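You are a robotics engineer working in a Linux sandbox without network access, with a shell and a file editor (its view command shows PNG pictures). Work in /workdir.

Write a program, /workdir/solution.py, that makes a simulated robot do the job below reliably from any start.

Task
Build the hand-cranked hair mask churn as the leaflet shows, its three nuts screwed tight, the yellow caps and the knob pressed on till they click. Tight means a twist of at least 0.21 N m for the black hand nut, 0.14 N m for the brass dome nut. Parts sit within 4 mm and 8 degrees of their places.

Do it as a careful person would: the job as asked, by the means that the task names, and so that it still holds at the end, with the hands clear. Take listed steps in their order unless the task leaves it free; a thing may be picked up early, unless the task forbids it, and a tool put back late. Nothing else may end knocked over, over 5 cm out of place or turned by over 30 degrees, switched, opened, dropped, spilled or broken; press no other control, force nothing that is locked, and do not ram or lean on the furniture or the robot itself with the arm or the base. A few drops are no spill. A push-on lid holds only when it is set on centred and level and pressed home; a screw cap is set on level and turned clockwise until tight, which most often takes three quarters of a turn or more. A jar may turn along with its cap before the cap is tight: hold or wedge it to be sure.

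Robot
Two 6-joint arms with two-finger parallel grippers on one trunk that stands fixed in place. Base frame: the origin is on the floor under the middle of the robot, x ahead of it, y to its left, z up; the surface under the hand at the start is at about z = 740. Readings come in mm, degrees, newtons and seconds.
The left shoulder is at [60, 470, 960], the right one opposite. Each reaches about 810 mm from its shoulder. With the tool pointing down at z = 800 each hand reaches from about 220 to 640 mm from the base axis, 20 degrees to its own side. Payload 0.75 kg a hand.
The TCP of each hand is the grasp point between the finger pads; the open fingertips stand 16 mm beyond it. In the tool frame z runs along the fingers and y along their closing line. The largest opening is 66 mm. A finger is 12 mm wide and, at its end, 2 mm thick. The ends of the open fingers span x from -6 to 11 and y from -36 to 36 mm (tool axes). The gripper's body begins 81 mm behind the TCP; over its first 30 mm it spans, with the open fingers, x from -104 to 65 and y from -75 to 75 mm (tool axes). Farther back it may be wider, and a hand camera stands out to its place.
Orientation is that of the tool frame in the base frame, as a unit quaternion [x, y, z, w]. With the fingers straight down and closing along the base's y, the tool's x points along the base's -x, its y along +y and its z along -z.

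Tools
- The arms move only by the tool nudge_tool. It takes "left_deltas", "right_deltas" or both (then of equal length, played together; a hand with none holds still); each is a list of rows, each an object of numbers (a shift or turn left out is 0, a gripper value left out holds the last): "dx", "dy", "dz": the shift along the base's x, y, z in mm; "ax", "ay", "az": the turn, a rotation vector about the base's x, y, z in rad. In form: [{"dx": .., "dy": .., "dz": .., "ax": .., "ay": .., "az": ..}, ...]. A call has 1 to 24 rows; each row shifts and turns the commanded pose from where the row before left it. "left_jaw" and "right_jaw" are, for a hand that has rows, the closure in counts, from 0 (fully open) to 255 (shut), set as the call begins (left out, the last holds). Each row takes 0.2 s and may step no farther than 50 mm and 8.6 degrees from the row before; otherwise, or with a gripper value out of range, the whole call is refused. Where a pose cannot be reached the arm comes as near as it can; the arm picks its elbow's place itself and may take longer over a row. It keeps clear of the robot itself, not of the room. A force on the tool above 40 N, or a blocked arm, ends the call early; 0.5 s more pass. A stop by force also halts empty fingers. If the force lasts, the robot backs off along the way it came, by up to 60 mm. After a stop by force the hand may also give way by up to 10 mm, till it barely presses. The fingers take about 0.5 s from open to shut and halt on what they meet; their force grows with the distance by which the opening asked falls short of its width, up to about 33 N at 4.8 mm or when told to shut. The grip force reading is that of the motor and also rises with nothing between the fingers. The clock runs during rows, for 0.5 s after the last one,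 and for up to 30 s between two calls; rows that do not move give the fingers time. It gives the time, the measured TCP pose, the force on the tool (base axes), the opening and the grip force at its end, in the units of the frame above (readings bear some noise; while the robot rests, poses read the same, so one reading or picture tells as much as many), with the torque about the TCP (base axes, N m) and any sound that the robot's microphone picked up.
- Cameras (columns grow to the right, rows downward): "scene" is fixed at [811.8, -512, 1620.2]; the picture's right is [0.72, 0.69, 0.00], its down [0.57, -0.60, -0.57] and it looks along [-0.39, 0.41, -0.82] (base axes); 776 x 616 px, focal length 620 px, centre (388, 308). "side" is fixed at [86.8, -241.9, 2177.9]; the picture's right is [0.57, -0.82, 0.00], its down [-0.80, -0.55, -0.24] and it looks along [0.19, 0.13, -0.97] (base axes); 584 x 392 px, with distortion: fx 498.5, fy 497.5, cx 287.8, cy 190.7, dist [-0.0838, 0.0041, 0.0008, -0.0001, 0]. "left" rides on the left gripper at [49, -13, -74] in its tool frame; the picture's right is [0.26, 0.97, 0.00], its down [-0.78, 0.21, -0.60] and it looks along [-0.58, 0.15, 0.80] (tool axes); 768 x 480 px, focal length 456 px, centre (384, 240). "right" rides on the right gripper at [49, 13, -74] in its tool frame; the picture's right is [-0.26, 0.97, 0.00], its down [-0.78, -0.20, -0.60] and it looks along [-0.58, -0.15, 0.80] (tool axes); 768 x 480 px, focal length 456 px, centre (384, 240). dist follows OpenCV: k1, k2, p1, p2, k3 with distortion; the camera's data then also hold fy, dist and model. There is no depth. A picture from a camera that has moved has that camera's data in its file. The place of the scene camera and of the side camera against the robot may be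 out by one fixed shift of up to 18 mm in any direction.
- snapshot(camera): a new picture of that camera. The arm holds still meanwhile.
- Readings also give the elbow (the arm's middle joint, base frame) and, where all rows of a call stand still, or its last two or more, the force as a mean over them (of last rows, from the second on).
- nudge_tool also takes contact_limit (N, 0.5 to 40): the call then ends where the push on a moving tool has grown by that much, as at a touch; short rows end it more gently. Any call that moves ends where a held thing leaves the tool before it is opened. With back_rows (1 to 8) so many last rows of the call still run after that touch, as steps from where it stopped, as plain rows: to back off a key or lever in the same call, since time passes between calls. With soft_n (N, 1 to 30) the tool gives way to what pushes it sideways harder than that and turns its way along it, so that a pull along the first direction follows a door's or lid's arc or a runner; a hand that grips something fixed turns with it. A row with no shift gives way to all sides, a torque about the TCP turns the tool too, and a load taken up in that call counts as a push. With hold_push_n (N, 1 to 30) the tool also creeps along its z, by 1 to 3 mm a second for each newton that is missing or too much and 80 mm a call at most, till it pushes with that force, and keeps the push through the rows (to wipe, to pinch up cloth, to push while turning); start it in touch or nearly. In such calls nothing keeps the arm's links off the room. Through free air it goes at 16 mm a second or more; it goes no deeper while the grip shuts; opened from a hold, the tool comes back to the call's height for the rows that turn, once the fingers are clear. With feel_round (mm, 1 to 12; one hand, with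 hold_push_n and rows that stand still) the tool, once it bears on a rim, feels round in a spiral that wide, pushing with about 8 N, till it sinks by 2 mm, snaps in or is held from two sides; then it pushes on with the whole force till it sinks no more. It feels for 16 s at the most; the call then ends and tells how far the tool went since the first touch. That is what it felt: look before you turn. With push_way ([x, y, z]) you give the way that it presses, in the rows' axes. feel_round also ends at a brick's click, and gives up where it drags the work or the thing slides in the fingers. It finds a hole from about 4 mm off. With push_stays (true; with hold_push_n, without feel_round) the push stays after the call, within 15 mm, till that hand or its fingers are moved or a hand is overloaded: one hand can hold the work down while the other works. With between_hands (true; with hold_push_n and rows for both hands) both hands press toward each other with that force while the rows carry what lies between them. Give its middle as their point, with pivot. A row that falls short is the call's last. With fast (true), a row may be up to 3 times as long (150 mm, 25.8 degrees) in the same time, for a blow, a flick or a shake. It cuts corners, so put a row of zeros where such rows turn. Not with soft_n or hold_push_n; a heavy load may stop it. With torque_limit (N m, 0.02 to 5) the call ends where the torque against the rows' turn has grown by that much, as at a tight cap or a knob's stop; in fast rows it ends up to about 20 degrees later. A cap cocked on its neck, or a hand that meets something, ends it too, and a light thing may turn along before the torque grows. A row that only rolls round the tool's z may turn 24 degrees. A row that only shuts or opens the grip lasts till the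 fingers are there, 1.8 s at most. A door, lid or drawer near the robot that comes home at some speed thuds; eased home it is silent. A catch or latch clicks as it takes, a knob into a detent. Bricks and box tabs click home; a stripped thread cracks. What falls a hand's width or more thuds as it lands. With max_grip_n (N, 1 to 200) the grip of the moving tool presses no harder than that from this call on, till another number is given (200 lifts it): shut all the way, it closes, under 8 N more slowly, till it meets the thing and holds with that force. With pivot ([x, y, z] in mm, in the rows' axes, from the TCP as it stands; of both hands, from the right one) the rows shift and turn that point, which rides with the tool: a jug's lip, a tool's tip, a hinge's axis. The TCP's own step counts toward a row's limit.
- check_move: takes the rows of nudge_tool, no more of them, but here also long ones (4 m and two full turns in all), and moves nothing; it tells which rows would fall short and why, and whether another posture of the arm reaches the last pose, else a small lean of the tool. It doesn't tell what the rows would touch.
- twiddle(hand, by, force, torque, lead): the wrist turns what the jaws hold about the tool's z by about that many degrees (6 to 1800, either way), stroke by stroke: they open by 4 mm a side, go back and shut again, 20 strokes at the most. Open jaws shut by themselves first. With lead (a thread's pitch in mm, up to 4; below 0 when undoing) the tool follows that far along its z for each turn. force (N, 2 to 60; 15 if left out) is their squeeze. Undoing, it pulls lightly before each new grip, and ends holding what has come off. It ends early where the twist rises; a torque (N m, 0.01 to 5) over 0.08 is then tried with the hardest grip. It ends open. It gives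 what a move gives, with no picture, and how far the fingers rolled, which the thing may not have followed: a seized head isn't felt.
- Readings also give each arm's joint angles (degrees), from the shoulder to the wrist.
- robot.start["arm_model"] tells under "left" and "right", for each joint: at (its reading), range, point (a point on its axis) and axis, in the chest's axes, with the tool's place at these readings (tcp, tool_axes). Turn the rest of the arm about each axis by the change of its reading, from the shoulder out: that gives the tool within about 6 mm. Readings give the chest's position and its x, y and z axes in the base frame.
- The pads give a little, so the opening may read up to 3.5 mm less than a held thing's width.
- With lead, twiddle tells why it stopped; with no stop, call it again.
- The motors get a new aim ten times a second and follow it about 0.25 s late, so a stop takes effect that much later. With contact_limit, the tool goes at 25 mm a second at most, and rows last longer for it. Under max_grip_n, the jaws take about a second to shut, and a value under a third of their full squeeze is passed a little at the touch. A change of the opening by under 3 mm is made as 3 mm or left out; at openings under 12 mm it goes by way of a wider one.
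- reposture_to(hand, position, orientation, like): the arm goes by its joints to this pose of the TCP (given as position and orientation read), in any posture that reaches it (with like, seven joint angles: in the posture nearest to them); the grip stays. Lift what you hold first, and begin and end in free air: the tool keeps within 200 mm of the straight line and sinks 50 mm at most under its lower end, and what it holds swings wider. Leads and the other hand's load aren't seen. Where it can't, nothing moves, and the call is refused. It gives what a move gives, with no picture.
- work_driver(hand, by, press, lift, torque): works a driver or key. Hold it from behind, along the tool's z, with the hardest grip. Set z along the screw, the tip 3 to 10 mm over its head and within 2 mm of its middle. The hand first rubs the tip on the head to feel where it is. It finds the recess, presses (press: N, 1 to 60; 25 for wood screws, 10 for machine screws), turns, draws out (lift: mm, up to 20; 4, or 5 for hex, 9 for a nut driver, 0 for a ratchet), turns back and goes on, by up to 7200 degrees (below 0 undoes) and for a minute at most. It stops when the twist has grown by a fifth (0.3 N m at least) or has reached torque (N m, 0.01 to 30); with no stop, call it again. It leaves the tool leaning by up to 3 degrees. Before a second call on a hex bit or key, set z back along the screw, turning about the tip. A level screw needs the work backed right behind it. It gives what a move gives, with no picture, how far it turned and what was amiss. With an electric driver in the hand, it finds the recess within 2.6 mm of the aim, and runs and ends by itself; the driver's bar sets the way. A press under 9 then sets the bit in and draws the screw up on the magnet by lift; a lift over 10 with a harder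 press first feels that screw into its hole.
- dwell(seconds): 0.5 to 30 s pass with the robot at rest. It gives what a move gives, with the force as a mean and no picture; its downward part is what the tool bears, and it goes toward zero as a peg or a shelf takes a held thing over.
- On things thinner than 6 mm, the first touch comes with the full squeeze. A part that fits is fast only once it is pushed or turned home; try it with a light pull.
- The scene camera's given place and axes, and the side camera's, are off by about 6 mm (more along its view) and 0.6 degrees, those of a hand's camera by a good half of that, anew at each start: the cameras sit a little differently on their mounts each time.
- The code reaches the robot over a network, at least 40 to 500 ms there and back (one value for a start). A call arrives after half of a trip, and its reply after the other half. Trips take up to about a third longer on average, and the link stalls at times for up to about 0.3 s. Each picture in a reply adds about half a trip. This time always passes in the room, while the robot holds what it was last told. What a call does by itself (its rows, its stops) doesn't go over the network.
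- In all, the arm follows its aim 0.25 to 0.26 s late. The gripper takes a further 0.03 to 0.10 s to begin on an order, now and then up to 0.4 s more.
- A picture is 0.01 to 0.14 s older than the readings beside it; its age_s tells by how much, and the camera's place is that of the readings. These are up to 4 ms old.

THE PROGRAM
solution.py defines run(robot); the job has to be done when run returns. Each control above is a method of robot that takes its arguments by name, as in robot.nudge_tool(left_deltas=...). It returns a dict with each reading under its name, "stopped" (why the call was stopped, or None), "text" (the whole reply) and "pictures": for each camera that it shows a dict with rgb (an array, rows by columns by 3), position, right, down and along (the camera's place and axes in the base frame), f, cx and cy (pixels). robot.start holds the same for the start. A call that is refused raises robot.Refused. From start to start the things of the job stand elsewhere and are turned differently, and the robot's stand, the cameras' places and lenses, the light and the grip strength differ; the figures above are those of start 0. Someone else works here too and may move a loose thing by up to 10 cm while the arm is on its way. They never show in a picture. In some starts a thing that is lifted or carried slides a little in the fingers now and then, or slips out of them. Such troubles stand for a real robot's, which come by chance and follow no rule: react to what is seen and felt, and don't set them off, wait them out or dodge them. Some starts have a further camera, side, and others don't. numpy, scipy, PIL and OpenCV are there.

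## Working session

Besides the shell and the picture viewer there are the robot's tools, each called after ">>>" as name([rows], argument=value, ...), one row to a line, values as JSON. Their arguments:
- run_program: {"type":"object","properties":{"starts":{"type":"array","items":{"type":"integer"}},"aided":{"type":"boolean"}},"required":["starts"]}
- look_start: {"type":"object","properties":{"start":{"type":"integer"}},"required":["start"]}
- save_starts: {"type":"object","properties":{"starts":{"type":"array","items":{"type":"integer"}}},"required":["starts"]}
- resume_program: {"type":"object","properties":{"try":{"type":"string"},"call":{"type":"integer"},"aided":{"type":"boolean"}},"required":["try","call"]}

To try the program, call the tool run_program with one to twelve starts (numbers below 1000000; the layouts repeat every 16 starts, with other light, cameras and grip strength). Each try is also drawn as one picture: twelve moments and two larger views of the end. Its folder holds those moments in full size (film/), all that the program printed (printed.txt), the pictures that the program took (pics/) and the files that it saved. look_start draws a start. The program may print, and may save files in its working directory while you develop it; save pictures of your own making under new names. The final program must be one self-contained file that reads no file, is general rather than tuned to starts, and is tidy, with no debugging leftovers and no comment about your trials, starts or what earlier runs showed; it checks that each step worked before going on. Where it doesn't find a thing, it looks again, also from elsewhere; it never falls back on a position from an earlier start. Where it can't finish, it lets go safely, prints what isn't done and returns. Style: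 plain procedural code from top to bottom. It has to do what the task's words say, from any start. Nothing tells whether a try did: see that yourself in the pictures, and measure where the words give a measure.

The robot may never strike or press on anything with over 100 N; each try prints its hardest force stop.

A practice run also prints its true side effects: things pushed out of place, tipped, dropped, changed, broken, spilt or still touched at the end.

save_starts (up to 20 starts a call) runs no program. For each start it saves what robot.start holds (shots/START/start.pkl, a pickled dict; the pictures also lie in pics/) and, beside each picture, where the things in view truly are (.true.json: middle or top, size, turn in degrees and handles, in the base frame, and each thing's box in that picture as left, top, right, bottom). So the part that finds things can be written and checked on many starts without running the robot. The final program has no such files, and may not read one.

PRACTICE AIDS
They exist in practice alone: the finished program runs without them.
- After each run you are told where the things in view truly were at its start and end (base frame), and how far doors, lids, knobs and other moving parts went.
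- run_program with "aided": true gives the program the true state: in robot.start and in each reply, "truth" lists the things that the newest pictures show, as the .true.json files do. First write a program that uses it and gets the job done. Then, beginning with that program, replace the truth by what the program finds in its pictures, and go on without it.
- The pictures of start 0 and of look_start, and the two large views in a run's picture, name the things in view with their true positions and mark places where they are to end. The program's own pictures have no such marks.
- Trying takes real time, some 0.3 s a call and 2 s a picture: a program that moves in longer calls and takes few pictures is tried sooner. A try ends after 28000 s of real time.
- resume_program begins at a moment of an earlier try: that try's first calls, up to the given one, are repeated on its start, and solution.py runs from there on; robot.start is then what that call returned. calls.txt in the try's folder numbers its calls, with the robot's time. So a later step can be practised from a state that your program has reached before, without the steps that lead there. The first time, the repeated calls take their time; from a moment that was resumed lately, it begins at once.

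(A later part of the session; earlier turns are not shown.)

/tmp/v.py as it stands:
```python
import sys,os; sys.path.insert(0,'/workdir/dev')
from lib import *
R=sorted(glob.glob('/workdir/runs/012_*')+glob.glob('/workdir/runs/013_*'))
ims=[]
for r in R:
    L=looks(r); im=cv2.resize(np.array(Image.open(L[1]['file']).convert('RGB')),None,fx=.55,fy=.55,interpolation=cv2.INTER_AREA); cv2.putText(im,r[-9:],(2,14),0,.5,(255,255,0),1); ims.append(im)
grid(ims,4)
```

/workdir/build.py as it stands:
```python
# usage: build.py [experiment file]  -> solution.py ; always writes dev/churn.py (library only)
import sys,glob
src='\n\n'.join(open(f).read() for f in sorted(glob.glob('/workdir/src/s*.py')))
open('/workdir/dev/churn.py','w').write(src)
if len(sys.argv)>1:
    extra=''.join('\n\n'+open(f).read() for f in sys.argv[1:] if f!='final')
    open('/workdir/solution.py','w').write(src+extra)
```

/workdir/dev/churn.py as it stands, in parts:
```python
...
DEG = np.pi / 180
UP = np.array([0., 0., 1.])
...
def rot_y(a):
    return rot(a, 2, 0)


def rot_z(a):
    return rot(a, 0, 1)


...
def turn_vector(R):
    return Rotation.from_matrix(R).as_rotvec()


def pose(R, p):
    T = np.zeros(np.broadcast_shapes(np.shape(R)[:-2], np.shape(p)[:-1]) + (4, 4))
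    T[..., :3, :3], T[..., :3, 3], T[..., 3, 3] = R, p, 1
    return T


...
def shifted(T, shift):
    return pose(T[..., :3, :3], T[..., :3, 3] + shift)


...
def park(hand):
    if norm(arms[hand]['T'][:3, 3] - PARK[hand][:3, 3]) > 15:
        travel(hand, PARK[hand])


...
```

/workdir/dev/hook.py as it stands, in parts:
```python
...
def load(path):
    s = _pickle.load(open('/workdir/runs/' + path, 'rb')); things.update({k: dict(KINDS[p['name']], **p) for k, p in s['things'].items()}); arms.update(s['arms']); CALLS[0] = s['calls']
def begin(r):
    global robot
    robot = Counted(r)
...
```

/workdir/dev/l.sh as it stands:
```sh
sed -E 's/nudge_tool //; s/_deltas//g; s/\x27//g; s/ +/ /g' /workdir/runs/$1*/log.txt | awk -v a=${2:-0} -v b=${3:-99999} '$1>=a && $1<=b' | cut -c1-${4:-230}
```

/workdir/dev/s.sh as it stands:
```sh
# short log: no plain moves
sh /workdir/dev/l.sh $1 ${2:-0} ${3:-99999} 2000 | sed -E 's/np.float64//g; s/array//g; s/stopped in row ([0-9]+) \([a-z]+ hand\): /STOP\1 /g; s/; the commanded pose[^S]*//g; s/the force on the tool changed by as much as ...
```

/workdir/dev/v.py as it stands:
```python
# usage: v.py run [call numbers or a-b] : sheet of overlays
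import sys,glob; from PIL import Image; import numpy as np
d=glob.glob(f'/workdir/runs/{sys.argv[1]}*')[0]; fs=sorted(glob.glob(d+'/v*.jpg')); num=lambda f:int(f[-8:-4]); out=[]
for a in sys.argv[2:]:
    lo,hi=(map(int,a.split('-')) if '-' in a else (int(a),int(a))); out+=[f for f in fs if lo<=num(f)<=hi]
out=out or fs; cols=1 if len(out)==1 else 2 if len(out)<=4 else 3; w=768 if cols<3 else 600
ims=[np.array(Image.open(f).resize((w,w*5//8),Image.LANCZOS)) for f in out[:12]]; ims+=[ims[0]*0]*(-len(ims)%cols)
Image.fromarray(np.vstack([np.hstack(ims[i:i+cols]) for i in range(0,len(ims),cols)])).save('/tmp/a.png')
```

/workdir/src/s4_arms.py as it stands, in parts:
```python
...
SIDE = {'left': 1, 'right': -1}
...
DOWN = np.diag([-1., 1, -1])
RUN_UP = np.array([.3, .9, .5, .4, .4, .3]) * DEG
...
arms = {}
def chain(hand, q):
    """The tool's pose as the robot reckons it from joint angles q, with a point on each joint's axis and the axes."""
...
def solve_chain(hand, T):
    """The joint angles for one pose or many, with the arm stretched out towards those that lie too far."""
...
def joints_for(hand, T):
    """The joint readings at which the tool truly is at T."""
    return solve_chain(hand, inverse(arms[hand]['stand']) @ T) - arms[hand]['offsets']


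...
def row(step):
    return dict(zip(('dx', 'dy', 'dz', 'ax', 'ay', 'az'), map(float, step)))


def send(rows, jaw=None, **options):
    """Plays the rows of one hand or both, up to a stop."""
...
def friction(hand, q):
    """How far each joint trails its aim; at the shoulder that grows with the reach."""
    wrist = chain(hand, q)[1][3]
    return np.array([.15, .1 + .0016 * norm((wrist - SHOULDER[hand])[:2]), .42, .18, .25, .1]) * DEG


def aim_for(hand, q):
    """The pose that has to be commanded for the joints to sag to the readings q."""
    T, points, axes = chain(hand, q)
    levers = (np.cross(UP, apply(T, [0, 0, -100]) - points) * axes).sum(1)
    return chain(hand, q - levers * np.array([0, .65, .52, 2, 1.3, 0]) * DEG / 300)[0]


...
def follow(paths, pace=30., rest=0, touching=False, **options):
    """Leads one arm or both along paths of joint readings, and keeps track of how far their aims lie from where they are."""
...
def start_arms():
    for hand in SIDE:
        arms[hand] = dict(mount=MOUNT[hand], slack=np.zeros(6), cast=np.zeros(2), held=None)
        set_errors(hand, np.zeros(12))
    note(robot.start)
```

```bash
cd /workdir; sh dev/l.sh 026_start1 272 999 300;  sh dev/s.sh 026_start2 238 305 170; echo; sh dev/s.sh 026_start2 340 420 190
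```

```text
272 {right: 2} t=531 r p=[ 330.4 -134.8 833.8] F=[ 0.2 0.7 -3.4] w=27.5 g=33.0 
273 {right: 16} t=535 r p=[ 447.3 -102.7 924.3] F=[-7.5 -6.9 -1.5] w=27.5 g=32.7 
274 grip 0.7 [ 0.5 0.2 -1.6] [ 0. -0.3 1.3]
274 churn 0.63 [ 0.3 -0.4 0.3] [ 0. -0.1 -0.2] z -0.3
275 {right: 4} t=537 r p=[ 461. -128.6 909.7] F=[ 8.6 8.1 -0.6] w=27.5 g=33.3 
276 {right: 4} t=539 r p=[ 459.7 -129.4 891.3] F=[-1.5 -2.8 0. ] w=27.5 g=32.5 
277 {right: 4} t=540 r p=[ 462.1 -128.9 896.8] F=[0.8 0.4 1.2] w=27.5 g=33.7 
278 {right: 4} t=542 r p=[ 459.8 -128.8 895.8] F=[ 0.2 -0.2 2.3] w=27.5 g=32.9 
278 hover 22 [-0.6 0.2 22.9]
279 grip 0.73 [ 0.1 0. -0.2] [ 0. -0. 0.8]
279 churn 0.76 [-0.4 0.2 0.2] [0. 0. 0.] z -0.1
279 aimed nut 2 [-0.3 0. 22.9] mine [-105. 0.3 138.4] yaw -91.2 tilt 0.1 | host 
280 {right: 4} t=544 r p=[ 459.3 -128.6 887.8] F=[-0.7 -1.3 16.3] w=27.5 g=32.7 
281 {right: 7} t=546 r p=[ 473. -142.9 882.2] F=[-2.5 -2.7 -1. ] w=0.0 g=25.5 stopped in row 7 (right hand): the held thing left the tool; the commanded pose is now the measured one stopped in row 7 (right hand): the held thing left the tool; the commanded pose is now the measured one
281 roll -158 [-1.9 0.5 0.2 -0.7 -1. ] M [0.13, -0.14, -0.01] tilt 1.2
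282 {right: 13, torque_limit: 0.3} t=549 r p=[ 472.7 -143.8 880.6] F=[-3.5 -3.1 -1.1] w=0.0 g=25.9 
282 roll 298 [ 0.1 -0. 0.4 -0.4 -0.3] M [0.04, -0.14, 0.01] tilt 1.5
283 {right: 1, right_jaw: 112} t=550 r p=[ 480. -151.6 882.1] F=[ 0.3 -3.3 -0.1] w=36.5 g=0.2 
284 {right: 14} t=554 r p=[ 471.7 -143. 881.8] F=[-4.2 -2.9 -0.7] w=37.1 g=0.1 
284 roll -301 [ 1. -0.1 0.2 0.8 0.1] M [0.08, -0.04, -0.02] tilt 0.9
285 churn 0.16 [0. 0. 0.] [0. 0. 0.] z -0.1
285 part nut 2 False 0.43 [0. 0. 0.] [0. 0. 0.] at [-119.6 -13.8 115.5] tool [ 0.9 -1. 17.4]
285 TROUBLE the nut 2 is not tight
238 churn 0.52 [-0.4 1.3 1.2] [-0.2 -0.2 -0.4] z 0.4
238 part sleeve 2 True 0.89 [-0. 0.2 -0.4] [ 0.1 0.3 -0. ] at [105.2 0. 17.6] tool [-14.2 28.8 84.6]
238 verify sleeve 2 True 0.89 mine [105.1 -0.2 58.6] yaw -59.6 tilt 0.3 true [106. -0.9 59. ] yaw 30.0 tilt 0 z [ 18. 100.]
238 saved 5 t=511
238 plan bridge 5.8 [(left, (5.8), tilt, 35, ([458.1, -21.8, 848.4]))]
241 part bridge True 0.85 [-0.1 0.8 -0.2] [ 0.1 0. -0. ] at [ 36.5 110.1 7.8] tool [126.1 16.9 97.8]
250 grip 0.82 [-0.7 0.2 0.4] [-0.2 -0.1 -0.2]
250 churn 0.42 [ 0. 0. -0.4] [ 0.1 0.2 -0. ] z 0.0
256 hover 30 [-0.1 -0.9 29.5]
257 grip 0.73 [1.3 0. 0.9] [-0.3 6.7 0.1]
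257 churn 0.37 [0. 0. 0.] [0. 0. 0.] z 0.0
261 hover 30 [-2.4 -0.2 36.9]
262 grip 0.87 [0.2 0. 0.2] [-0. 0.9 0. ]
266 hover 30 [-1.5 -0.9 35.6]
267 grip 0.87 [-0.3 0. -0.2] [-0.2 -0.7 0.2]
267 aimed bridge [-1.5 -0.9 36. ] mine [ -0.7 -0.7 171.5] yaw 0.2 tilt 1.3 true [ -1. 1. 173.] yaw -1.0 tilt 1 z [134. 211.] | host 
268 {left: 5, contact_limit: 12} t=567 l p=[466.6 -8.5 876.9] F=[ 3.9 -2.8 1.4] w=49.8 g=32.5 STOP5 contactSTOP5 contact
268 lower 13 True [ 0.3 -4.8 12.5] [ 3.9 -2.8 1.4]
269 {left: 4, contact_limit: 12} t=569 l p=[467. -8.8 877.1] F=[-1.6 0.4 0.6] w=49.8 g=33.1 STOP4 contactSTOP4 contact
269 lower -4 False [-0.1 -5.3 12.5] [-1.6 0.4 0.6]
270 grip 0.22 [-0.8 -0. -0.2] [ 0.5 -1.4 -1. ]
271 {left: 2, hold_push_n: 8, push_way: [0, 0, -1], feel_round: 4} t=581 l p=[464.1 -9.6 871.8] F=[-1. 3.8 4.3] w=49.8 g=33.5 STOP2 it sank and bears again, or is held fr
271 push 8 108.0
272 {left: 3, contact_limit: 12} t=583 l p=[463.8 -9.3 871.8] F=[-2.5 1.3 3.2] w=49.8 g=33.2 STOP3 contactSTOP3 contact
272 lower -4 False [-0.6 -1.7 7.9] [-2.5 1.3 3.2]
276 grip 0.66 [-2.9 0.4 -3.8] [-1. 10. -0.5]
276 churn 0.68 [0. 0. 0.] [-0. -0. 0.] z 0.0
282 hover 30 [ 0.1 1.1 28.1]
283 grip 0.86 [-0. -0. 0.1] [-0. -0. -0.]
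283 churn 0.27 [0. 0. 0.] [0. 0. 0.] z 0.0
287 hover 30 [-2.2 1.8 36.7]
288 grip 0.89 [-0. 0. 0.] [0. 0. 0.]
292 hover 30 [ 3.4 -0.6 22.2]
293 grip 0.8 [ 0. -0. -0.] [ 0.1 -0. 0.1]
293 aimed bridge [ 3.4 -0.5 22.3] mine [ 3.1 -0.9 157.8] yaw 0.3 tilt 0.8 true [ 3. -1. 158.] yaw 1.0 tilt 1 z [121. 195.] | host 
294 {left: 2, contact_limit: 12} t=619 l p=[463.1 -4. 874.8] F=[-4.9 4.8 4.3] w=49.8 g=33.3 
294 lower 13 False [ 2.8 -1.1 19.8] [-4.9 4.8 4.3]
295 grip 0.75 [ 0. -0. -0.] [ 0. -0. 0.]
296 {left: 2, hold_push_n: 8, push_way: [0, 0, -1], feel_round: 4} t=631 l p=[462. -5.1 868.8] F=[-2.4 2.4 1.8] w=49.8 g=33.1 STOP2 it sank and bears again, or is held fr
296 push 8 113.7
297 {left: 4, contact_limit: 12} t=633 l p=[462.1 -5.6 868.9] F=[-4.6 4.6 3.3] w=49.8 g=33.9 STOP4 contactSTOP4 contact
297 lower -4 False [ 1. -0.1 14.1] [-4.6 4.6 3.3]
298 grip 0.75 [-0.6 -0.1 -0.2] [-0.1 -0.2 1.2]
299 {left: 2, hold_push_n: 8, push_way: [0, 0, -1], feel_round: 4} t=651 l p=[461.9 -6.1 854.6] F=[-3.5 2.3 3.2] w=49.3 g=31.9 STOP2 it sank and bears again, or is held f
299 push 8 100.5
304 churn 0.46 [ 0.5 -0.1 -0.8] [-0.1 0.1 1.1] z -0.8
304 part bridge True 0.85 [-1. 2.2 0.2] [ 0.1 -0.2 1.4] at [ 2.2 0.9 100.2] tool [52. 0.3 46.9]
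304 verify bridge True 0.85 mine [ 2.2 1. 135.7] yaw -1.3 tilt 0.2 true [ 0. 0. 135.] yaw 0.0 tilt 0 z [100. 171.]
304 saved 6 t=656
304 site [452.9 -22.2 747.2] 596 590

340 {right: 3, contact_limit: 12} t=727 r p=[ 284.8 -223.9 755.8] F=[-1. -0.8 1.3] w=28.6 g=33.1 STOP3 contactSTOP3 contact
340 lower -3 False [0.1 0.9 3.7] [-1. -0.8 1.3]
345 part nut 2 True 0.43 [-0. 0.7 0. ] [ 0.1 0.1 -0.2] at [-199.7 178.5 -8. ] tool [ 13. -19.5 49.5]
353 grip 0.67 [ 1.4 0.3 -3.4] [-0.1 -0.8 0.2]
353 churn 0.61 [-0.3 0.2 1. ] [-0. -0. 0.1] z 1.1
358 hover 22 [ 0.4 1.1 22.5]
359 grip 0.77 [ 0.5 0. -0.7] [0.1 0.2 0.3]
359 churn 0.6 [-0.3 -0.4 0. ] [0. 0. 0.] z 1.1
363 hover 22 [ 1.5 1. 23.6]
364 grip 0.76 [ 0.1 0. -0.1] [0. 0.1 0.2]
368 hover 22 [-2. 1.6 20.1]
369 grip 0.75 [ 0.1 -0. -0. ] [0.1 0.2 0.1]
369 aimed nut 2 [-2. 1.5 20.2] mine [-103.5 2. 135.7] yaw -90.1 tilt 0.3 | host 
371 roll -144 [ 0.6 0.2 -0.3 0.1 -0.2] M [-0.07, 0.09, -0.07] tilt 0.2
372 {right: 14, torque_limit: 0.3} t=781 r p=[ 462.2 -131. 886.3] F=[-5.6 -7.8 11.6] w=28.6 g=33.1 
372 roll 298 [-1.3 -0.3 0.5 -0.6 0.3] M [0.1, 0.09, 0.0] tilt 0.8
374 roll -298 [ 1. 0.1 0.1 0.2 -0.1] M [0.07, -0.11, 0.02] tilt 1.1
375 churn 0.57 [ 0.8 0.4 -0.5] [-0. -0. -0.1] z 0.6
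375 part nut 2 True 0.37 [-0. -0.3 -0.5] [-0. -0.1 1.5] at [-107.4 -6.5 123. ] tool [ 4.9 -11.4 5.7]
378 {right: 14, torque_limit: 0.3} t=793 r p=[ 466.5 -129.7 897.4] F=[ 3.1 1.9 -1.9] w=0.0 g=25.8 
378 roll 300 [ 0. -0.1 0.2 0. -0.2] M [0.02, -0.04, 0.0] tilt 0.4
380 roll -299 [-0. -0.1 0. -0.1 -0.1] M [0.05, 0.01, 0.01] tilt 0.5
381 churn 0.58 [ 0.3 0.3 -0.3] [-0. 0. -0.2] z 0.3
381 part nut 2 True 0.44 [-5.3 3. -4.8] [ 0. -0.1 1.4] at [-104.7 -1.3 117.2] tool [ 3.6 8.7 33.4]
384 {right: 13, torque_limit: 0.3} t=806 r p=[ 455.8 -119.8 887.5] F=[ 0.6 0.6 -2. ] w=27.7 g=32.8 
384 roll 298 [ 0.8 -0.4 0.3 -0.5 -0.7] M [0.1, -0.23, 0.0] tilt 1.4
386 roll -300 [-0.4 0. 0.5 0.7 -0.3] M [0.14, -0.06, -0.03] tilt 0.2
387 churn 0.4 [0. 0. 0.] [0. 0. 0.] z 0.3
387 part nut 2 True 0.68 [-1.5 1.6 0.1] [ 0.3 0.1 -8.5] at [-103.1 0.1 116. ] tool [-0. -1.5 20.1]
390 {right: 14, torque_limit: 0.3} t=818 r p=[ 455.5 -124.3 881.3] F=[0.5 0.6 4.3] w=28.0 g=33.5 
390 roll 299 [-0. 0.5 -0.7 0.2 0.7] M [-0.04, 0.31, 0.03] tilt 1.2
392 roll -299 [ 0. 0.1 0.4 -0.2 -0.8] M [-0.1, 0.07, 0.04] tilt 0.9
393 churn 0.41 [0. 0. 0.] [0. 0. 0.] z 0.3
393 part nut 2 True 0.69 [0.4 0.2 0.5] [0.3 0.2 2.5] at [-102.9 -0.3 115.3] tool [-0.4 0.6 15.4]
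396 {right: 14, torque_limit: 0.3} t=830 r p=[ 453.6 -123.2 882. ] F=[ 1.2 1.9 -3.8] w=28.6 g=32.8 
396 roll 299 [ 0.4 -0.1 0.4 0.1 0. ] M [-0.12, -0.2, -0.01] tilt 0.4
398 roll -299 [ 0.2 -0.1 0.4 -0.1 -0.4] M [0.03, -0.05, 0.01] tilt 0.5
399 churn 0.63 [ 0.2 -0.7 -0.3] [-0. -0. -0.2] z -0.0
399 part nut 2 True 0.53 [-1.5 -0.9 1.7] [ 0. -0. 3.] at [-103.2 0.9 116. ] tool [ 0.5 -0.2 20.4]
402 {right: 14, torque_limit: 0.3} t=841 r p=[ 453.4 -123.2 884.1] F=[-0.9 0.3 0.2] w=27.4 g=32.9 
402 roll 299 [ 0.3 -0.2 0.5 -0. -0.5] M [0.13, 0.05, 0.02] tilt 0.5
404 roll -299 [ 0. 0.1 -0. -0.2 0.1] M [-0.11, 0.06, 0.02] tilt 0.3
405 churn 0.7 [ 0.2 -0.1 0.1] [-0. -0. -0.1] z 0.1
405 part nut 2 True 0.49 [-0.2 -0.2 -0.1] [0. 0.1 0.3] at [-103.3 1.2 114.6] tool [-0.2 2. 20.7]
408 {right: 14, torque_limit: 0.3} t=853 r p=[ 453.9 -124.5 879.9] F=[-0.5 -1.1 1.2] w=28.3 g=33.3 
408 roll 299 [ 0.1 0.3 -0.2 0.3 0.2] M [0.06, 0.27, 0.0] tilt 0.3
410 roll -299 [ 0. -0. 0.1 -0.3 -0.2] M [-0.15, 0.02, 0.0] tilt 0.2
411 churn 0.66 [ 0.6 -0.1 0.4] [ 0. -0. 0.] z 0.4
411 part nut 2 True 0.44 [0.8 0.1 0.8] [-0. 0. 2.1] at [-103.1 0.9 113.8] tool [-0.5 -1.1 17.8]
414 {right: 14, torque_limit: 0.3} t=865 r p=[ 449.8 -121.4 882.1] F=[4. 3.5 2.3] w=27.2 g=33.0 STOP14 the torque grew by the amount askedSTOP14 the torque grew by the amount asked
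414 roll 297 [ 0.7 -0.1 0.4 0.3 -0. ] M [-0.07, 0.28, -0.14] tilt 0.4
416 roll -296 [ 0.6 -0.3 0.3 -0. -0.4] M [-0.17, 0.04, -0.01] tilt 0.4
417 churn 0.18 [0. 0. 0.] [0. 0. 0.] z 0.4
417 part nut 2 False 0.44 [0. 0. 0.] [0. 0. 0.] at [-103.1 0.9 112.5] tool [-9.2 -8.7 23.2]
417 TROUBLE the nut 2 is not tight
```

```bash
cd /workdir; sh dev/l.sh 026_start2 250 293 150 | grep -v -E "churn|grip"; sh dev/l.sh 026_start2 328 372 150; python3 dev/v.py 026_start2 345-417
```

```text
251 {left: 2} t=539 l p=[406.9 -5.6 921.5] F=[-0.3 -0.2 -7.4] w=49.8 g=32.4 
252 {left: 9} t=541 l p=[460.4 -12. 911.5] F=[ 1.8 -0.3 -0.5] w=49.8 g=33.1 
253 {left: 4} t=543 l p=[460.8 -13.8 902.5] F=[ 0.9 -1.6 3.6] w=49.8 g=33.0 
254 {left: 4} t=545 l p=[460.2 -12.4 898.9] F=[-1.3 1. 6.1] w=49.8 g=32.9 
255 {left: 4} t=546 l p=[460.9 -11.9 888.6] F=[-1.7 -0.2 -0.6] w=49.8 g=32.5 
256 {left: 5} t=548 l p=[462.2 -11.9 895.4] F=[-2.1 0.5 -0.9] w=49.8 g=32.9 
256 hover 30 [-0.1 -0.9 29.5]
258 {left: 9} t=552 l p=[462.4 -4.3 892.6] F=[ 0.9 -1.4 -0.2] w=49.8 g=32.7 
259 {left: 5} t=554 l p=[462.9 -9.9 895.5] F=[ 1.6 0.2 -0.1] w=49.8 g=33.3 
260 {left: 4} t=556 l p=[461.4 -13.1 901.9] F=[ 1. -1.3 3.8] w=49.8 g=33.0 
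261 {left: 4} t=557 l p=[461.8 -11.7 901.5] F=[ 1.3 -1.6 6.6] w=49.8 g=33.4 
261 hover 30 [-2.4 -0.2 36.9]
263 {left: 4} t=559 l p=[462.1 -11.4 901.3] F=[ 0.8 -2.5 10.5] w=49.8 g=32.9 
264 {left: 4} t=561 l p=[462.7 -10.3 901.2] F=[-5.6 3.6 15. ] w=49.8 g=32.8 
265 {left: 4} t=563 l p=[463.1 -11.3 900.8] F=[-1.3 0.8 16.2] w=49.8 g=33.2 
266 {left: 4} t=564 l p=[462.9 -10.3 900.4] F=[-4.1 3.3 19.8] w=49.8 g=33.3 
266 hover 30 [-1.5 -0.9 35.6]
267 aimed bridge [-1.5 -0.9 36. ] mine [ -0.7 -0.7 171.5] yaw 0.2 tilt 1.3 true [ -1. 1. 173.] yaw -1.0 tilt 1 z [134. 211.] | host 
268 {left: 5, contact_limit: 12} t=567 l p=[466.6 -8.5 876.9] F=[ 3.9 -2.8 1.4] w=49.8 g=32.5 stopped in row 5 (left hand): the force on the tool chan
268 lower 13 True [ 0.3 -4.8 12.5] [ 3.9 -2.8 1.4]
269 {left: 4, contact_limit: 12} t=569 l p=[467. -8.8 877.1] F=[-1.6 0.4 0.6] w=49.8 g=33.1 stopped in row 4 (left hand): the force on the tool change
269 lower -4 False [-0.1 -5.3 12.5] [-1.6 0.4 0.6]
271 {left: 2, hold_push_n: 8, push_way: [0, 0, -1], feel_round: 4} t=581 l p=[464.1 -9.6 871.8] F=[-1. 3.8 4.3] w=49.8 g=33.5 stopped in row 2 (left h
271 push 8 108.0
272 {left: 3, contact_limit: 12} t=583 l p=[463.8 -9.3 871.8] F=[-2.5 1.3 3.2] w=49.8 g=33.2 stopped in row 3 (left hand): the force on the tool chang
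272 lower -4 False [-0.6 -1.7 7.9] [-2.5 1.3 3.2]
273 {left: 4} t=585 l p=[460. -9.6 888.3] F=[ 5.4 -7.9 -8.1] w=49.8 g=33.3 
274 {left: 4} t=587 l p=[458.6 -8.5 938.2] F=[ 0.3 -0.9 -6.8] w=49.8 g=33.2 
275 {left: 10} t=590 l p=[408.6 -1. 897.5] F=[ 1.4 -0.2 0. ] w=49.8 g=33.1 
277 {left: 2} t=593 l p=[408.4 -0.7 918.7] F=[ 0.7 -0.3 -7.6] w=49.8 g=32.8 
278 {left: 10} t=596 l p=[463.2 -6.5 903.9] F=[ 0.7 -1. 0.3] w=49.8 g=33.1 
279 {left: 4} t=597 l p=[459.9 -10.7 892.3] F=[ 0.3 -0.8 3.4] w=49.8 g=33.6 
280 {left: 4} t=599 l p=[463.5 -2.8 876.9] F=[ 1.4 -0.2 0. ] w=49.8 g=32.9 
281 {left: 5} t=600 l p=[463. -6.2 886.9] F=[ 1.9 -2.6 0. ] w=49.8 g=33.2 
282 {left: 4} t=602 l p=[461.3 -6.8 883.4] F=[-0.6 0.3 -0.6] w=49.8 g=33.1 
282 hover 30 [ 0.1 1.1 28.1]
284 {left: 4} t=605 l p=[462.4 -9. 888. ] F=[ 0.9 -0.3 0.4] w=49.8 g=32.5 
285 {left: 4} t=606 l p=[463.8 -5.4 884.7] F=[-0.8 -0.2 0.6] w=49.8 g=33.2 
286 {left: 4} t=608 l p=[459.9 -10.8 892.3] F=[ 0.4 -0.6 5.6] w=49.8 g=32.8 
287 {left: 4} t=610 l p=[460.8 -9.1 892. ] F=[-0.8 -0.1 6.5] w=49.8 g=33.0 
287 hover 30 [-2.2 1.8 36.7]
289 {left: 4} t=612 l p=[465.8 -1.8 874.7] F=[ 2.3 -0.9 3.4] w=49.8 g=33.4 
290 {left: 5} t=614 l p=[462.7 -6.6 882. ] F=[ 0.5 -0.2 0. ] w=49.8 g=33.3 
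291 {left: 4} t=615 l p=[460.9 -8.8 892. ] F=[-0.6 0. 4.4] w=49.8 g=33.1 
292 {left: 4} t=617 l p=[462.8 -3.6 877.8] F=[-1.1 0.4 -0.8] w=49.8 g=33.1 
292 hover 30 [ 3.4 -0.6 22.2]
293 aimed bridge [ 3.4 -0.5 22.3] mine [ 3.1 -0.9 157.8] yaw 0.3 tilt 0.8 true [ 3. -1. 158.] yaw 1.0 tilt 1 z [121. 195.] | host 
328 churn 0.56 [ 0.5 -0.9 0.6] [-0.1 0.3 0.6] z 0.1
328 base [450.8 -22.9 748.1] 589
328 plan nut 6.9 [(right, np.float64(2.3), tilt, 20, array([328., 24., 748.])), (right, np.float64(1.5), tilt, 0, array([ 452.1, -128.1, 855.8]))]
328 plan nut 2 5.7 [(right, np.float64(1.7), tilt, -25, array([ 274., -226., 740.])), (right, np.float64(1.0), tilt, 0, array([ 452.1, -128.1, 855.8])
329 {left: 23} t=705 l p=[ 296.8 396.5 1041.6] F=[ 4.2 -1.8 1.2] w=66.1 g=0.1 
330 {right: 21, right_jaw: 0} t=710 r p=[ 275.1 -232.9 815. ] F=[ 2.9 4.4 -2. ] w=66.1 g=0.2 
331 part nut 2 True 0.49 [-0.6 0.6 0.4] [ 0.2 -0.1 -0.4] at [-200.3 164.1 -1.5] tool [ 23.5 -14.2 66.1]
332 {right: 5, right_jaw: 100} t=713 r p=[ 285.1 -217.9 786.7] F=[1.1 0.9 2.6] w=40.0 g=0.0 
333 {right: 4} t=714 r p=[ 284.6 -215.4 773.8] F=[-2.9 -2.3 2.8] w=40.0 g=0.0 
334 {right: 2} t=716 r p=[ 285.1 -215. 764.7] F=[-2. -2.4 2. ] w=40.0 g=0.1 
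335 {right: 1, right_jaw: 255} t=717 r p=[ 285.8 -214.4 764.1] F=[-1.3 -1.4 1.4] w=28.6 g=33.3 
336 {right: 6} t=719 r p=[ 287.1 -214.7 805. ] F=[ 0.7 -0.2 -3.3] w=28.6 g=33.4 
337 {right: 17} t=723 r p=[ 282.7 -226.6 779.4] F=[-2.5 -3.7 1.5] w=28.6 g=33.6 
338 grip 0.68 [ 1.8 0.3 -2.9] [-0.2 -0.4 0.2]
339 {right: 4} t=725 r p=[ 284.4 -224.4 762.3] F=[-3. -3.4 1.6] w=28.6 g=32.7 
339 hover 9 [-0.5 0.4 10.1]
340 {right: 3, contact_limit: 12} t=727 r p=[ 284.8 -223.9 755.8] F=[-1. -0.8 1.3] w=28.6 g=33.1 stopped in row 3 (right hand): the force on the tool 
340 lower -3 False [0.1 0.9 3.7] [-1. -0.8 1.3]
341 {right: 1} t=728 r p=[ 285.2 -224. 755.8] F=[-2. -1.9 0.2] w=28.6 g=32.8 
342 {right: 1, right_jaw: 100} t=729 r p=[ 285.4 -224.1 756.1] F=[-0.9 -1.7 0.9] w=40.6 g=0.1 
343 {right: 3} t=731 r p=[ 286.7 -222.7 805.3] F=[ 0.4 0.3 -3.2] w=40.6 g=0.2 
344 {right: 13, right_jaw: 0} t=734 r p=[ 291.3 -242.4 789.1] F=[ 3.4 2.8 -2.5] w=66.1 g=0.2 
345 part nut 2 True 0.43 [-0. 0.7 0. ] [ 0.1 0.1 -0.2] at [-199.7 178.5 -8. ] tool [ 13. -19.5 49.5]
346 {right: 5, right_jaw: 100} t=737 r p=[ 277.5 -223.5 779.8] F=[0.6 0.7 2.1] w=40.0 g=0.2 
347 {right: 4} t=738 r p=[ 279. -222.1 767. ] F=[1.1 1.3 2.1] w=40.0 g=0.0 
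348 {right: 2} t=739 r p=[ 278.2 -222.8 758.8] F=[-1.6 -1.3 9.2] w=39.8 g=0.0 
349 {right: 1, right_jaw: 255} t=741 r p=[ 278.7 -222.9 758.3] F=[-1.2 0.6 9.3] w=28.6 g=33.2 
350 {right: 6} t=743 r p=[ 280.1 -222.6 798.5] F=[-0.3 -0.3 -4.6] w=28.6 g=32.9 
351 {right: 24} t=748 r p=[ 445.6 -104.9 919.2] F=[0.7 1.3 1.5] w=28.6 g=33.6 
352 {right: 2} t=750 r p=[ 445.2 -105.3 906.6] F=[0.9 0.3 1.1] w=28.6 g=32.5 
353 grip 0.67 [ 1.4 0.3 -3.4] [-0.1 -0.8 0.2]
353 churn 0.61 [-0.3 0.2 1. ] [-0. -0. 0.1] z 1.1
354 {right: 3} t=752 r p=[ 459. -127.8 907.7] F=[ 8.1 6.5 -0.7] w=28.6 g=33.1 
355 {right: 4} t=754 r p=[ 457.4 -124.1 892.6] F=[ 0.5 -0.1 1.7] w=28.6 g=33.0 
356 {right: 4} t=755 r p=[ 457. -125.1 895.8] F=[1.1 0.4 1.1] w=28.6 g=32.7 
357 {right: 4} t=757 r p=[ 457.9 -128.6 892.1] F=[-0.2 -0.1 1.2] w=28.6 g=33.0 
358 {right: 4} t=759 r p=[ 458.2 -124.9 894.7] F=[0.5 1.9 1.2] w=28.6 g=32.6 
358 hover 22 [ 0.4 1.1 22.5]
359 grip 0.77 [ 0.5 0. -0.7] [0.1 0.2 0.3]
359 churn 0.6 [-0.3 -0.4 0. ] [0. 0. 0.] z 1.1
360 {right: 4} t=761 r p=[ 457.5 -124.4 893.6] F=[0.4 0.9 2.6] w=28.6 g=32.9 
361 {right: 4} t=763 r p=[ 458.9 -128.3 891.2] F=[-1.4 -1.9 1.3] w=28.6 g=33.0 
362 {right: 4} t=764 r p=[ 457. -126.8 893.5] F=[-2.9 -2.6 0.1] w=28.6 g=33.2 
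363 {right: 4} t=766 r p=[ 459.4 -125.1 895.2] F=[-0.2 0.4 2.1] w=28.6 g=32.3 
363 hover 22 [ 1.5 1. 23.6]
364 grip 0.76 [ 0.1 0. -0.1] [0. 0.1 0.2]
365 {right: 4} t=768 r p=[ 457.6 -126. 893.6] F=[1.5 0.6 2. ] w=28.6 g=32.9 
366 {right: 4} t=770 r p=[ 457.1 -127.1 893. ] F=[ 0.9 -0.1 1.4] w=28.6 g=33.3 
367 {right: 4} t=772 r p=[ 459. -127. 894.8] F=[-0.1 0.6 2.8] w=28.6 g=33.4 
368 {right: 4} t=773 r p=[ 456.1 -124.9 891.4] F=[0.8 0. 2.4] w=28.6 g=32.9 
368 hover 22 [-2. 1.6 20.1]
369 grip 0.75 [ 0.1 -0. -0. ] [0.1 0.2 0.1]
369 aimed nut 2 [-2. 1.5 20.2] mine [-103.5 2. 135.7] yaw -90.1 tilt 0.3 | host 
370 {right: 4} t=776 r p=[ 458.1 -124.4 886.2] F=[ 0.4 0.7 14.5] w=28.6 g=33.0 
371 {right: 7} t=778 r p=[ 455.5 -118.5 886.2] F=[-1.8 1.8 12.1] w=28.6 g=33.1 
371 roll -144 [ 0.6 0.2 -0.3 0.1 -0.2] M [-0.07, 0.09, -0.07] tilt 0.2
372 {right: 14, torque_limit: 0.3} t=781 r p=[ 462.2 -131. 886.3] F=[-5.6 -7.8 11.6] w=28.6 g=33.1 
372 roll 298 [-1.3 -0.3 0.5 -0.6 0.3] M [0.1, 0.09, 0.0] tilt 0.8
```

View /tmp/a.png

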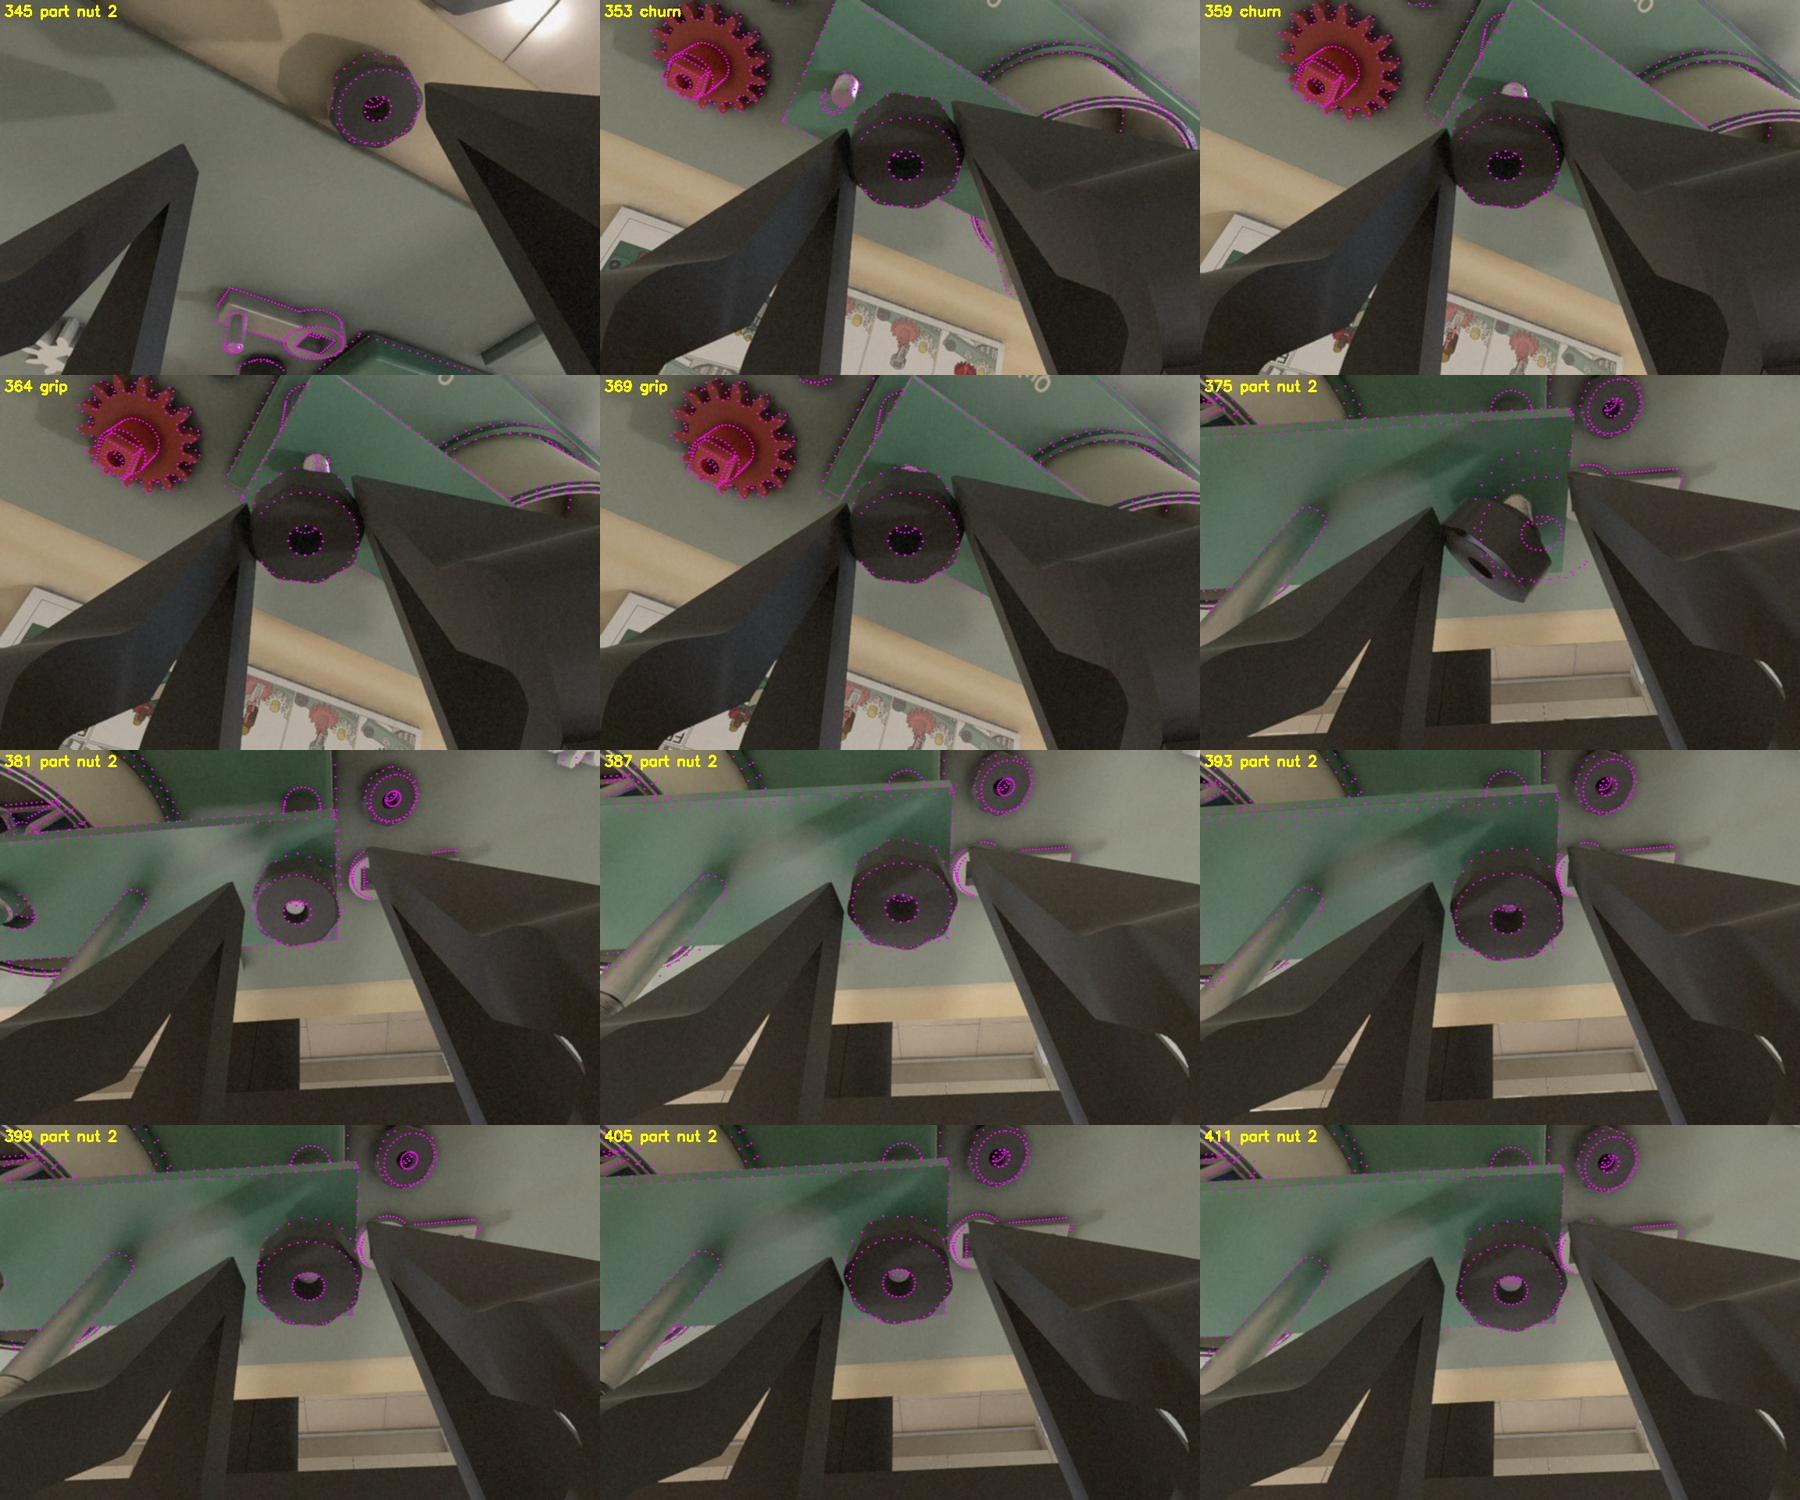

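```bash
cd /workdir; cat > dev/x24.py <<'EOF'
CMD = {}; DATA = []
def to(Q, n=1):
    rows = {}
    for h in SIDE:
        T = chain(h, Q[h])[0]; d = np.r_[T[:3, 3] - CMD[h][:3, 3], turn_vector(T[:3, :3] @ CMD[h][:3, :3].T)]; CMD[h] = T; rows[h] = [row(d / n)] * n
    return rows
def play(*parts):
    send({h: sum((p[h] for p in parts), []) for h in SIDE})
    return {h: (arms[h]['q'] - solve_chain(h, CMD[h])) / DEG for h in SIDE}
def run(r):
    begin(r); start_arms(); rng = np.random.default_rng(0)
    for h in SIDE: park(h)
    P = dict(right=pose(rot_z(40 * DEG) @ DOWN, [440, -150, 915]), left=pose(rot_z(-40 * DEG) @ rot_y(-25 * DEG) @ DOWN, [470, 130, 915]))
    follow({h: [joints_for(h, P[h])] for h in SIDE}, rest=1)
    for h in SIDE: CMD[h] = aim_for(h, arms[h]['q'] + arms[h]['slack'])
    Q0 = {h: solve_chain(h, CMD[h]) for h in SIDE}
    sign = {h: np.sign(solve_chain(h, shifted(CMD[h], -10 * UP)) - Q0[h] + 1e-6) for h in SIDE}
    for rep in range(6):
        for scale, dwell, n in ((1, 0, 2), (1, 2, 2), (2, 0, 2), (2, 1, 4), (2, 1, 8), (3, 1, 6)):
            Q = {h: Q0[h] + rng.normal(0, .2, 6) * DEG for h in SIDE}
            back = {h: Q[h] - sign[h] * (scale * RUN_UP + 2 * friction(h, Q[h])) for h in SIDE}
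            e = play(to(back, 2), *[to(back)] * dwell, to(Q, n))
            e2 = play(to(Q, 2)) if rep % 2 else None
            e3 = play(to({h: solve_chain(h, shifted(CMD[h], -16 * UP)) for h in SIDE}, 4)) if rep in (2, 4) else None
            if rep in (2, 4): play(to(Q, 2))
            DATA.append(dict(v=(scale, dwell, n), e=e, e2=e2, e3=e3, sign=sign))
    _pickle.dump(DATA, open('rep.pkl', 'wb'))
EOF
python3 build.py dev/hook.py dev/x24.py; cat > dev/t_rep.py <<'EOF'
from lib import *
for run in sorted(glob.glob(f'/workdir/runs/{sys.argv[1]}*')):
    D=pickle.load(open(run+'/rep.pkl','rb'))
    for h in SIDE:
        print(run[-7:],h,D[0]['sign'][h])
        for v in sorted({d['v'] for d in D}):
            E=np.array([d['e'][h] for d in D if d['v']==v]); print('  ',v,'mean',E.mean(0)[:5],'sd',E.std(0)[:5],'rest',np.abs([d['e2'][h]-d['e'][h] for d in D if d['v']==v and d['e2']]).max(0)[:5],'desc',np.mean([d['e3'][h]-d['e'][h] for d in D if d['v']==v and d['e3']],0)[:5])
EOF
```

```text
(no output)
```

>>> run_program(starts=[2,5])

```text
start 2: the program ran to its end; ended at 151 s after 81 calls; force stops 0; side effects: none; picture: runs/027_start2/film.png
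truly, at the start (base frame, mm): churn base middle [493.0, 10.0, 808.0], turned -90.0 degrees; enamel pot middle [564.0, 219.0, 783.0], turned -155.0 degrees; pivot bar middle [603.0, 408.0, 768.0], turned 16.0 degrees; wire paddle middle [341.0, 165.0, 800.0], turned -2.0 degrees; black sleeve middle [408.0, 360.0, 789.0], turned -90.0 degrees; brass bush middle [325.0, 224.0, 755.0], turned -72.0 degrees; small gear middle [483.0, -288.0, 754.0], turned -128.0 degrees; wire paddle middle [341.0, 441.0, 792.0], turned -174.0 degrees; black sleeve middle [343.0, 360.0, 789.0], turned -90.0 degrees; brass bush middle [551.0, 354.0, 755.0], turned 180.0 degrees; small gear middle [624.0, -389.0, 752.0], turned -6.0 degrees; green bridge middle [353.0, 10.0, 791.0], turned -90.0 degrees; steel collar middle [295.0, -35.0, 751.0], turned -144.0 degrees; big gear middle [522.0, -204.0, 770.0], turned -94.0 degrees; crank arm middle [403.0, -195.0, 761.0], turned -90.0 degrees; yellow shaft cap middle [534.0, -417.0, 747.0], turned -21.0 degrees
truly, at the end (base frame, mm): churn base middle [493.0, 10.0, 808.0], turned -90.0 degrees; enamel pot middle [564.0, 219.0, 783.0], turned -155.0 degrees; pivot bar middle [603.0, 408.0, 768.0], turned 16.0 degrees; wire paddle middle [341.0, 165.0, 800.0], turned -2.0 degrees; black sleeve middle [408.0, 360.0, 789.0], turned -90.0 degrees; brass bush middle [325.0, 224.0, 755.0], turned -72.0 degrees; small gear middle [483.0, -288.0, 754.0], turned -128.0 degrees; wire paddle middle [341.0, 441.0, 792.0], turned -174.0 degrees; black sleeve middle [343.0, 360.0, 789.0], turned -90.0 degrees; brass bush middle [551.0, 354.0, 755.0], turned 180.0 degrees; small gear middle [624.0, -389.0, 752.0], turned -6.0 degrees; green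 bridge middle [353.0, 10.0, 791.0], turned -90.0 degrees; steel collar middle [295.0, -35.0, 751.0], turned -144.0 degrees; big gear middle [522.0, -204.0, 770.0], turned -94.0 degrees; crank arm middle [403.0, -195.0, 761.0], turned -90.0 degrees; yellow shaft cap middle [534.0, -417.0, 747.0], turned -21.0 degrees

start 5: the program ran to its end; ended at 132 s after 82 calls; force stops 0; side effects: none; picture: runs/027_start5/film.png
truly, at the start (base frame, mm): churn base middle [493.0, 10.0, 808.0], turned -90.0 degrees; enamel pot middle [550.0, 232.0, 783.0], turned -90.0 degrees; pivot bar middle [577.0, 434.0, 765.0], turned -58.0 degrees; wire paddle middle [417.0, 180.0, 800.0], turned 151.0 degrees; black sleeve middle [408.0, 360.0, 789.0], turned -90.0 degrees; brass bush middle [288.0, 216.0, 751.0], turned 172.0 degrees; small gear middle [512.0, -416.0, 746.0], turned 15.0 degrees; wire paddle middle [475.0, 369.0, 800.0], turned 96.0 degrees; black sleeve middle [343.0, 360.0, 789.0], turned -90.0 degrees; brass bush middle [306.0, 283.0, 755.0], turned -168.0 degrees; small gear middle [605.0, -369.0, 754.0], turned -176.0 degrees; green bridge middle [353.0, 10.0, 791.0], turned -90.0 degrees; steel collar middle [493.0, -244.0, 752.0], turned -144.0 degrees; big gear middle [558.0, -195.0, 770.0], turned -90.0 degrees; crank arm middle [451.0, -182.0, 761.0], turned -163.0 degrees; yellow shaft cap middle [357.0, -373.0, 755.0], turned 115.0 degrees
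truly, at the end (base frame, mm): churn base middle [493.0, 10.0, 808.0], turned -90.0 degrees; enamel pot middle [550.0, 232.0, 783.0], turned -90.0 degrees; pivot bar middle [577.0, 434.0, 765.0], turned -58.0 degrees; wire paddle middle [417.0, 180.0, 800.0], turned 151.0 degrees; black sleeve middle [408.0, 360.0, 789.0], turned -90.0 degrees; brass bush middle [288.0, 216.0, 751.0], turned 172.0 degrees; small gear middle [512.0, -416.0, 746.0], turned 15.0 degrees; wire paddle middle [475.0, 369.0, 800.0], turned 96.0 degrees; black sleeve middle [343.0, 360.0, 789.0], turned -90.0 degrees; brass bush middle [306.0, 283.0, 755.0], turned -168.0 degrees; small gear middle [605.0, -369.0, 754.0], turned -176.0 degrees; green bridge middle [353.0, 10.0, 791.0], turned -90.0 degrees; steel collar middle [493.0, -244.0, 752.0], turned -144.0 degrees; big gear middle [558.0, -195.0, 770.0], turned -90.0 degrees; crank arm middle [451.0, -182.0, 761.0], turned -163.0 degrees; yellow shaft cap middle [357.0, -373.0, 755.0], turned 115.0 degrees
```

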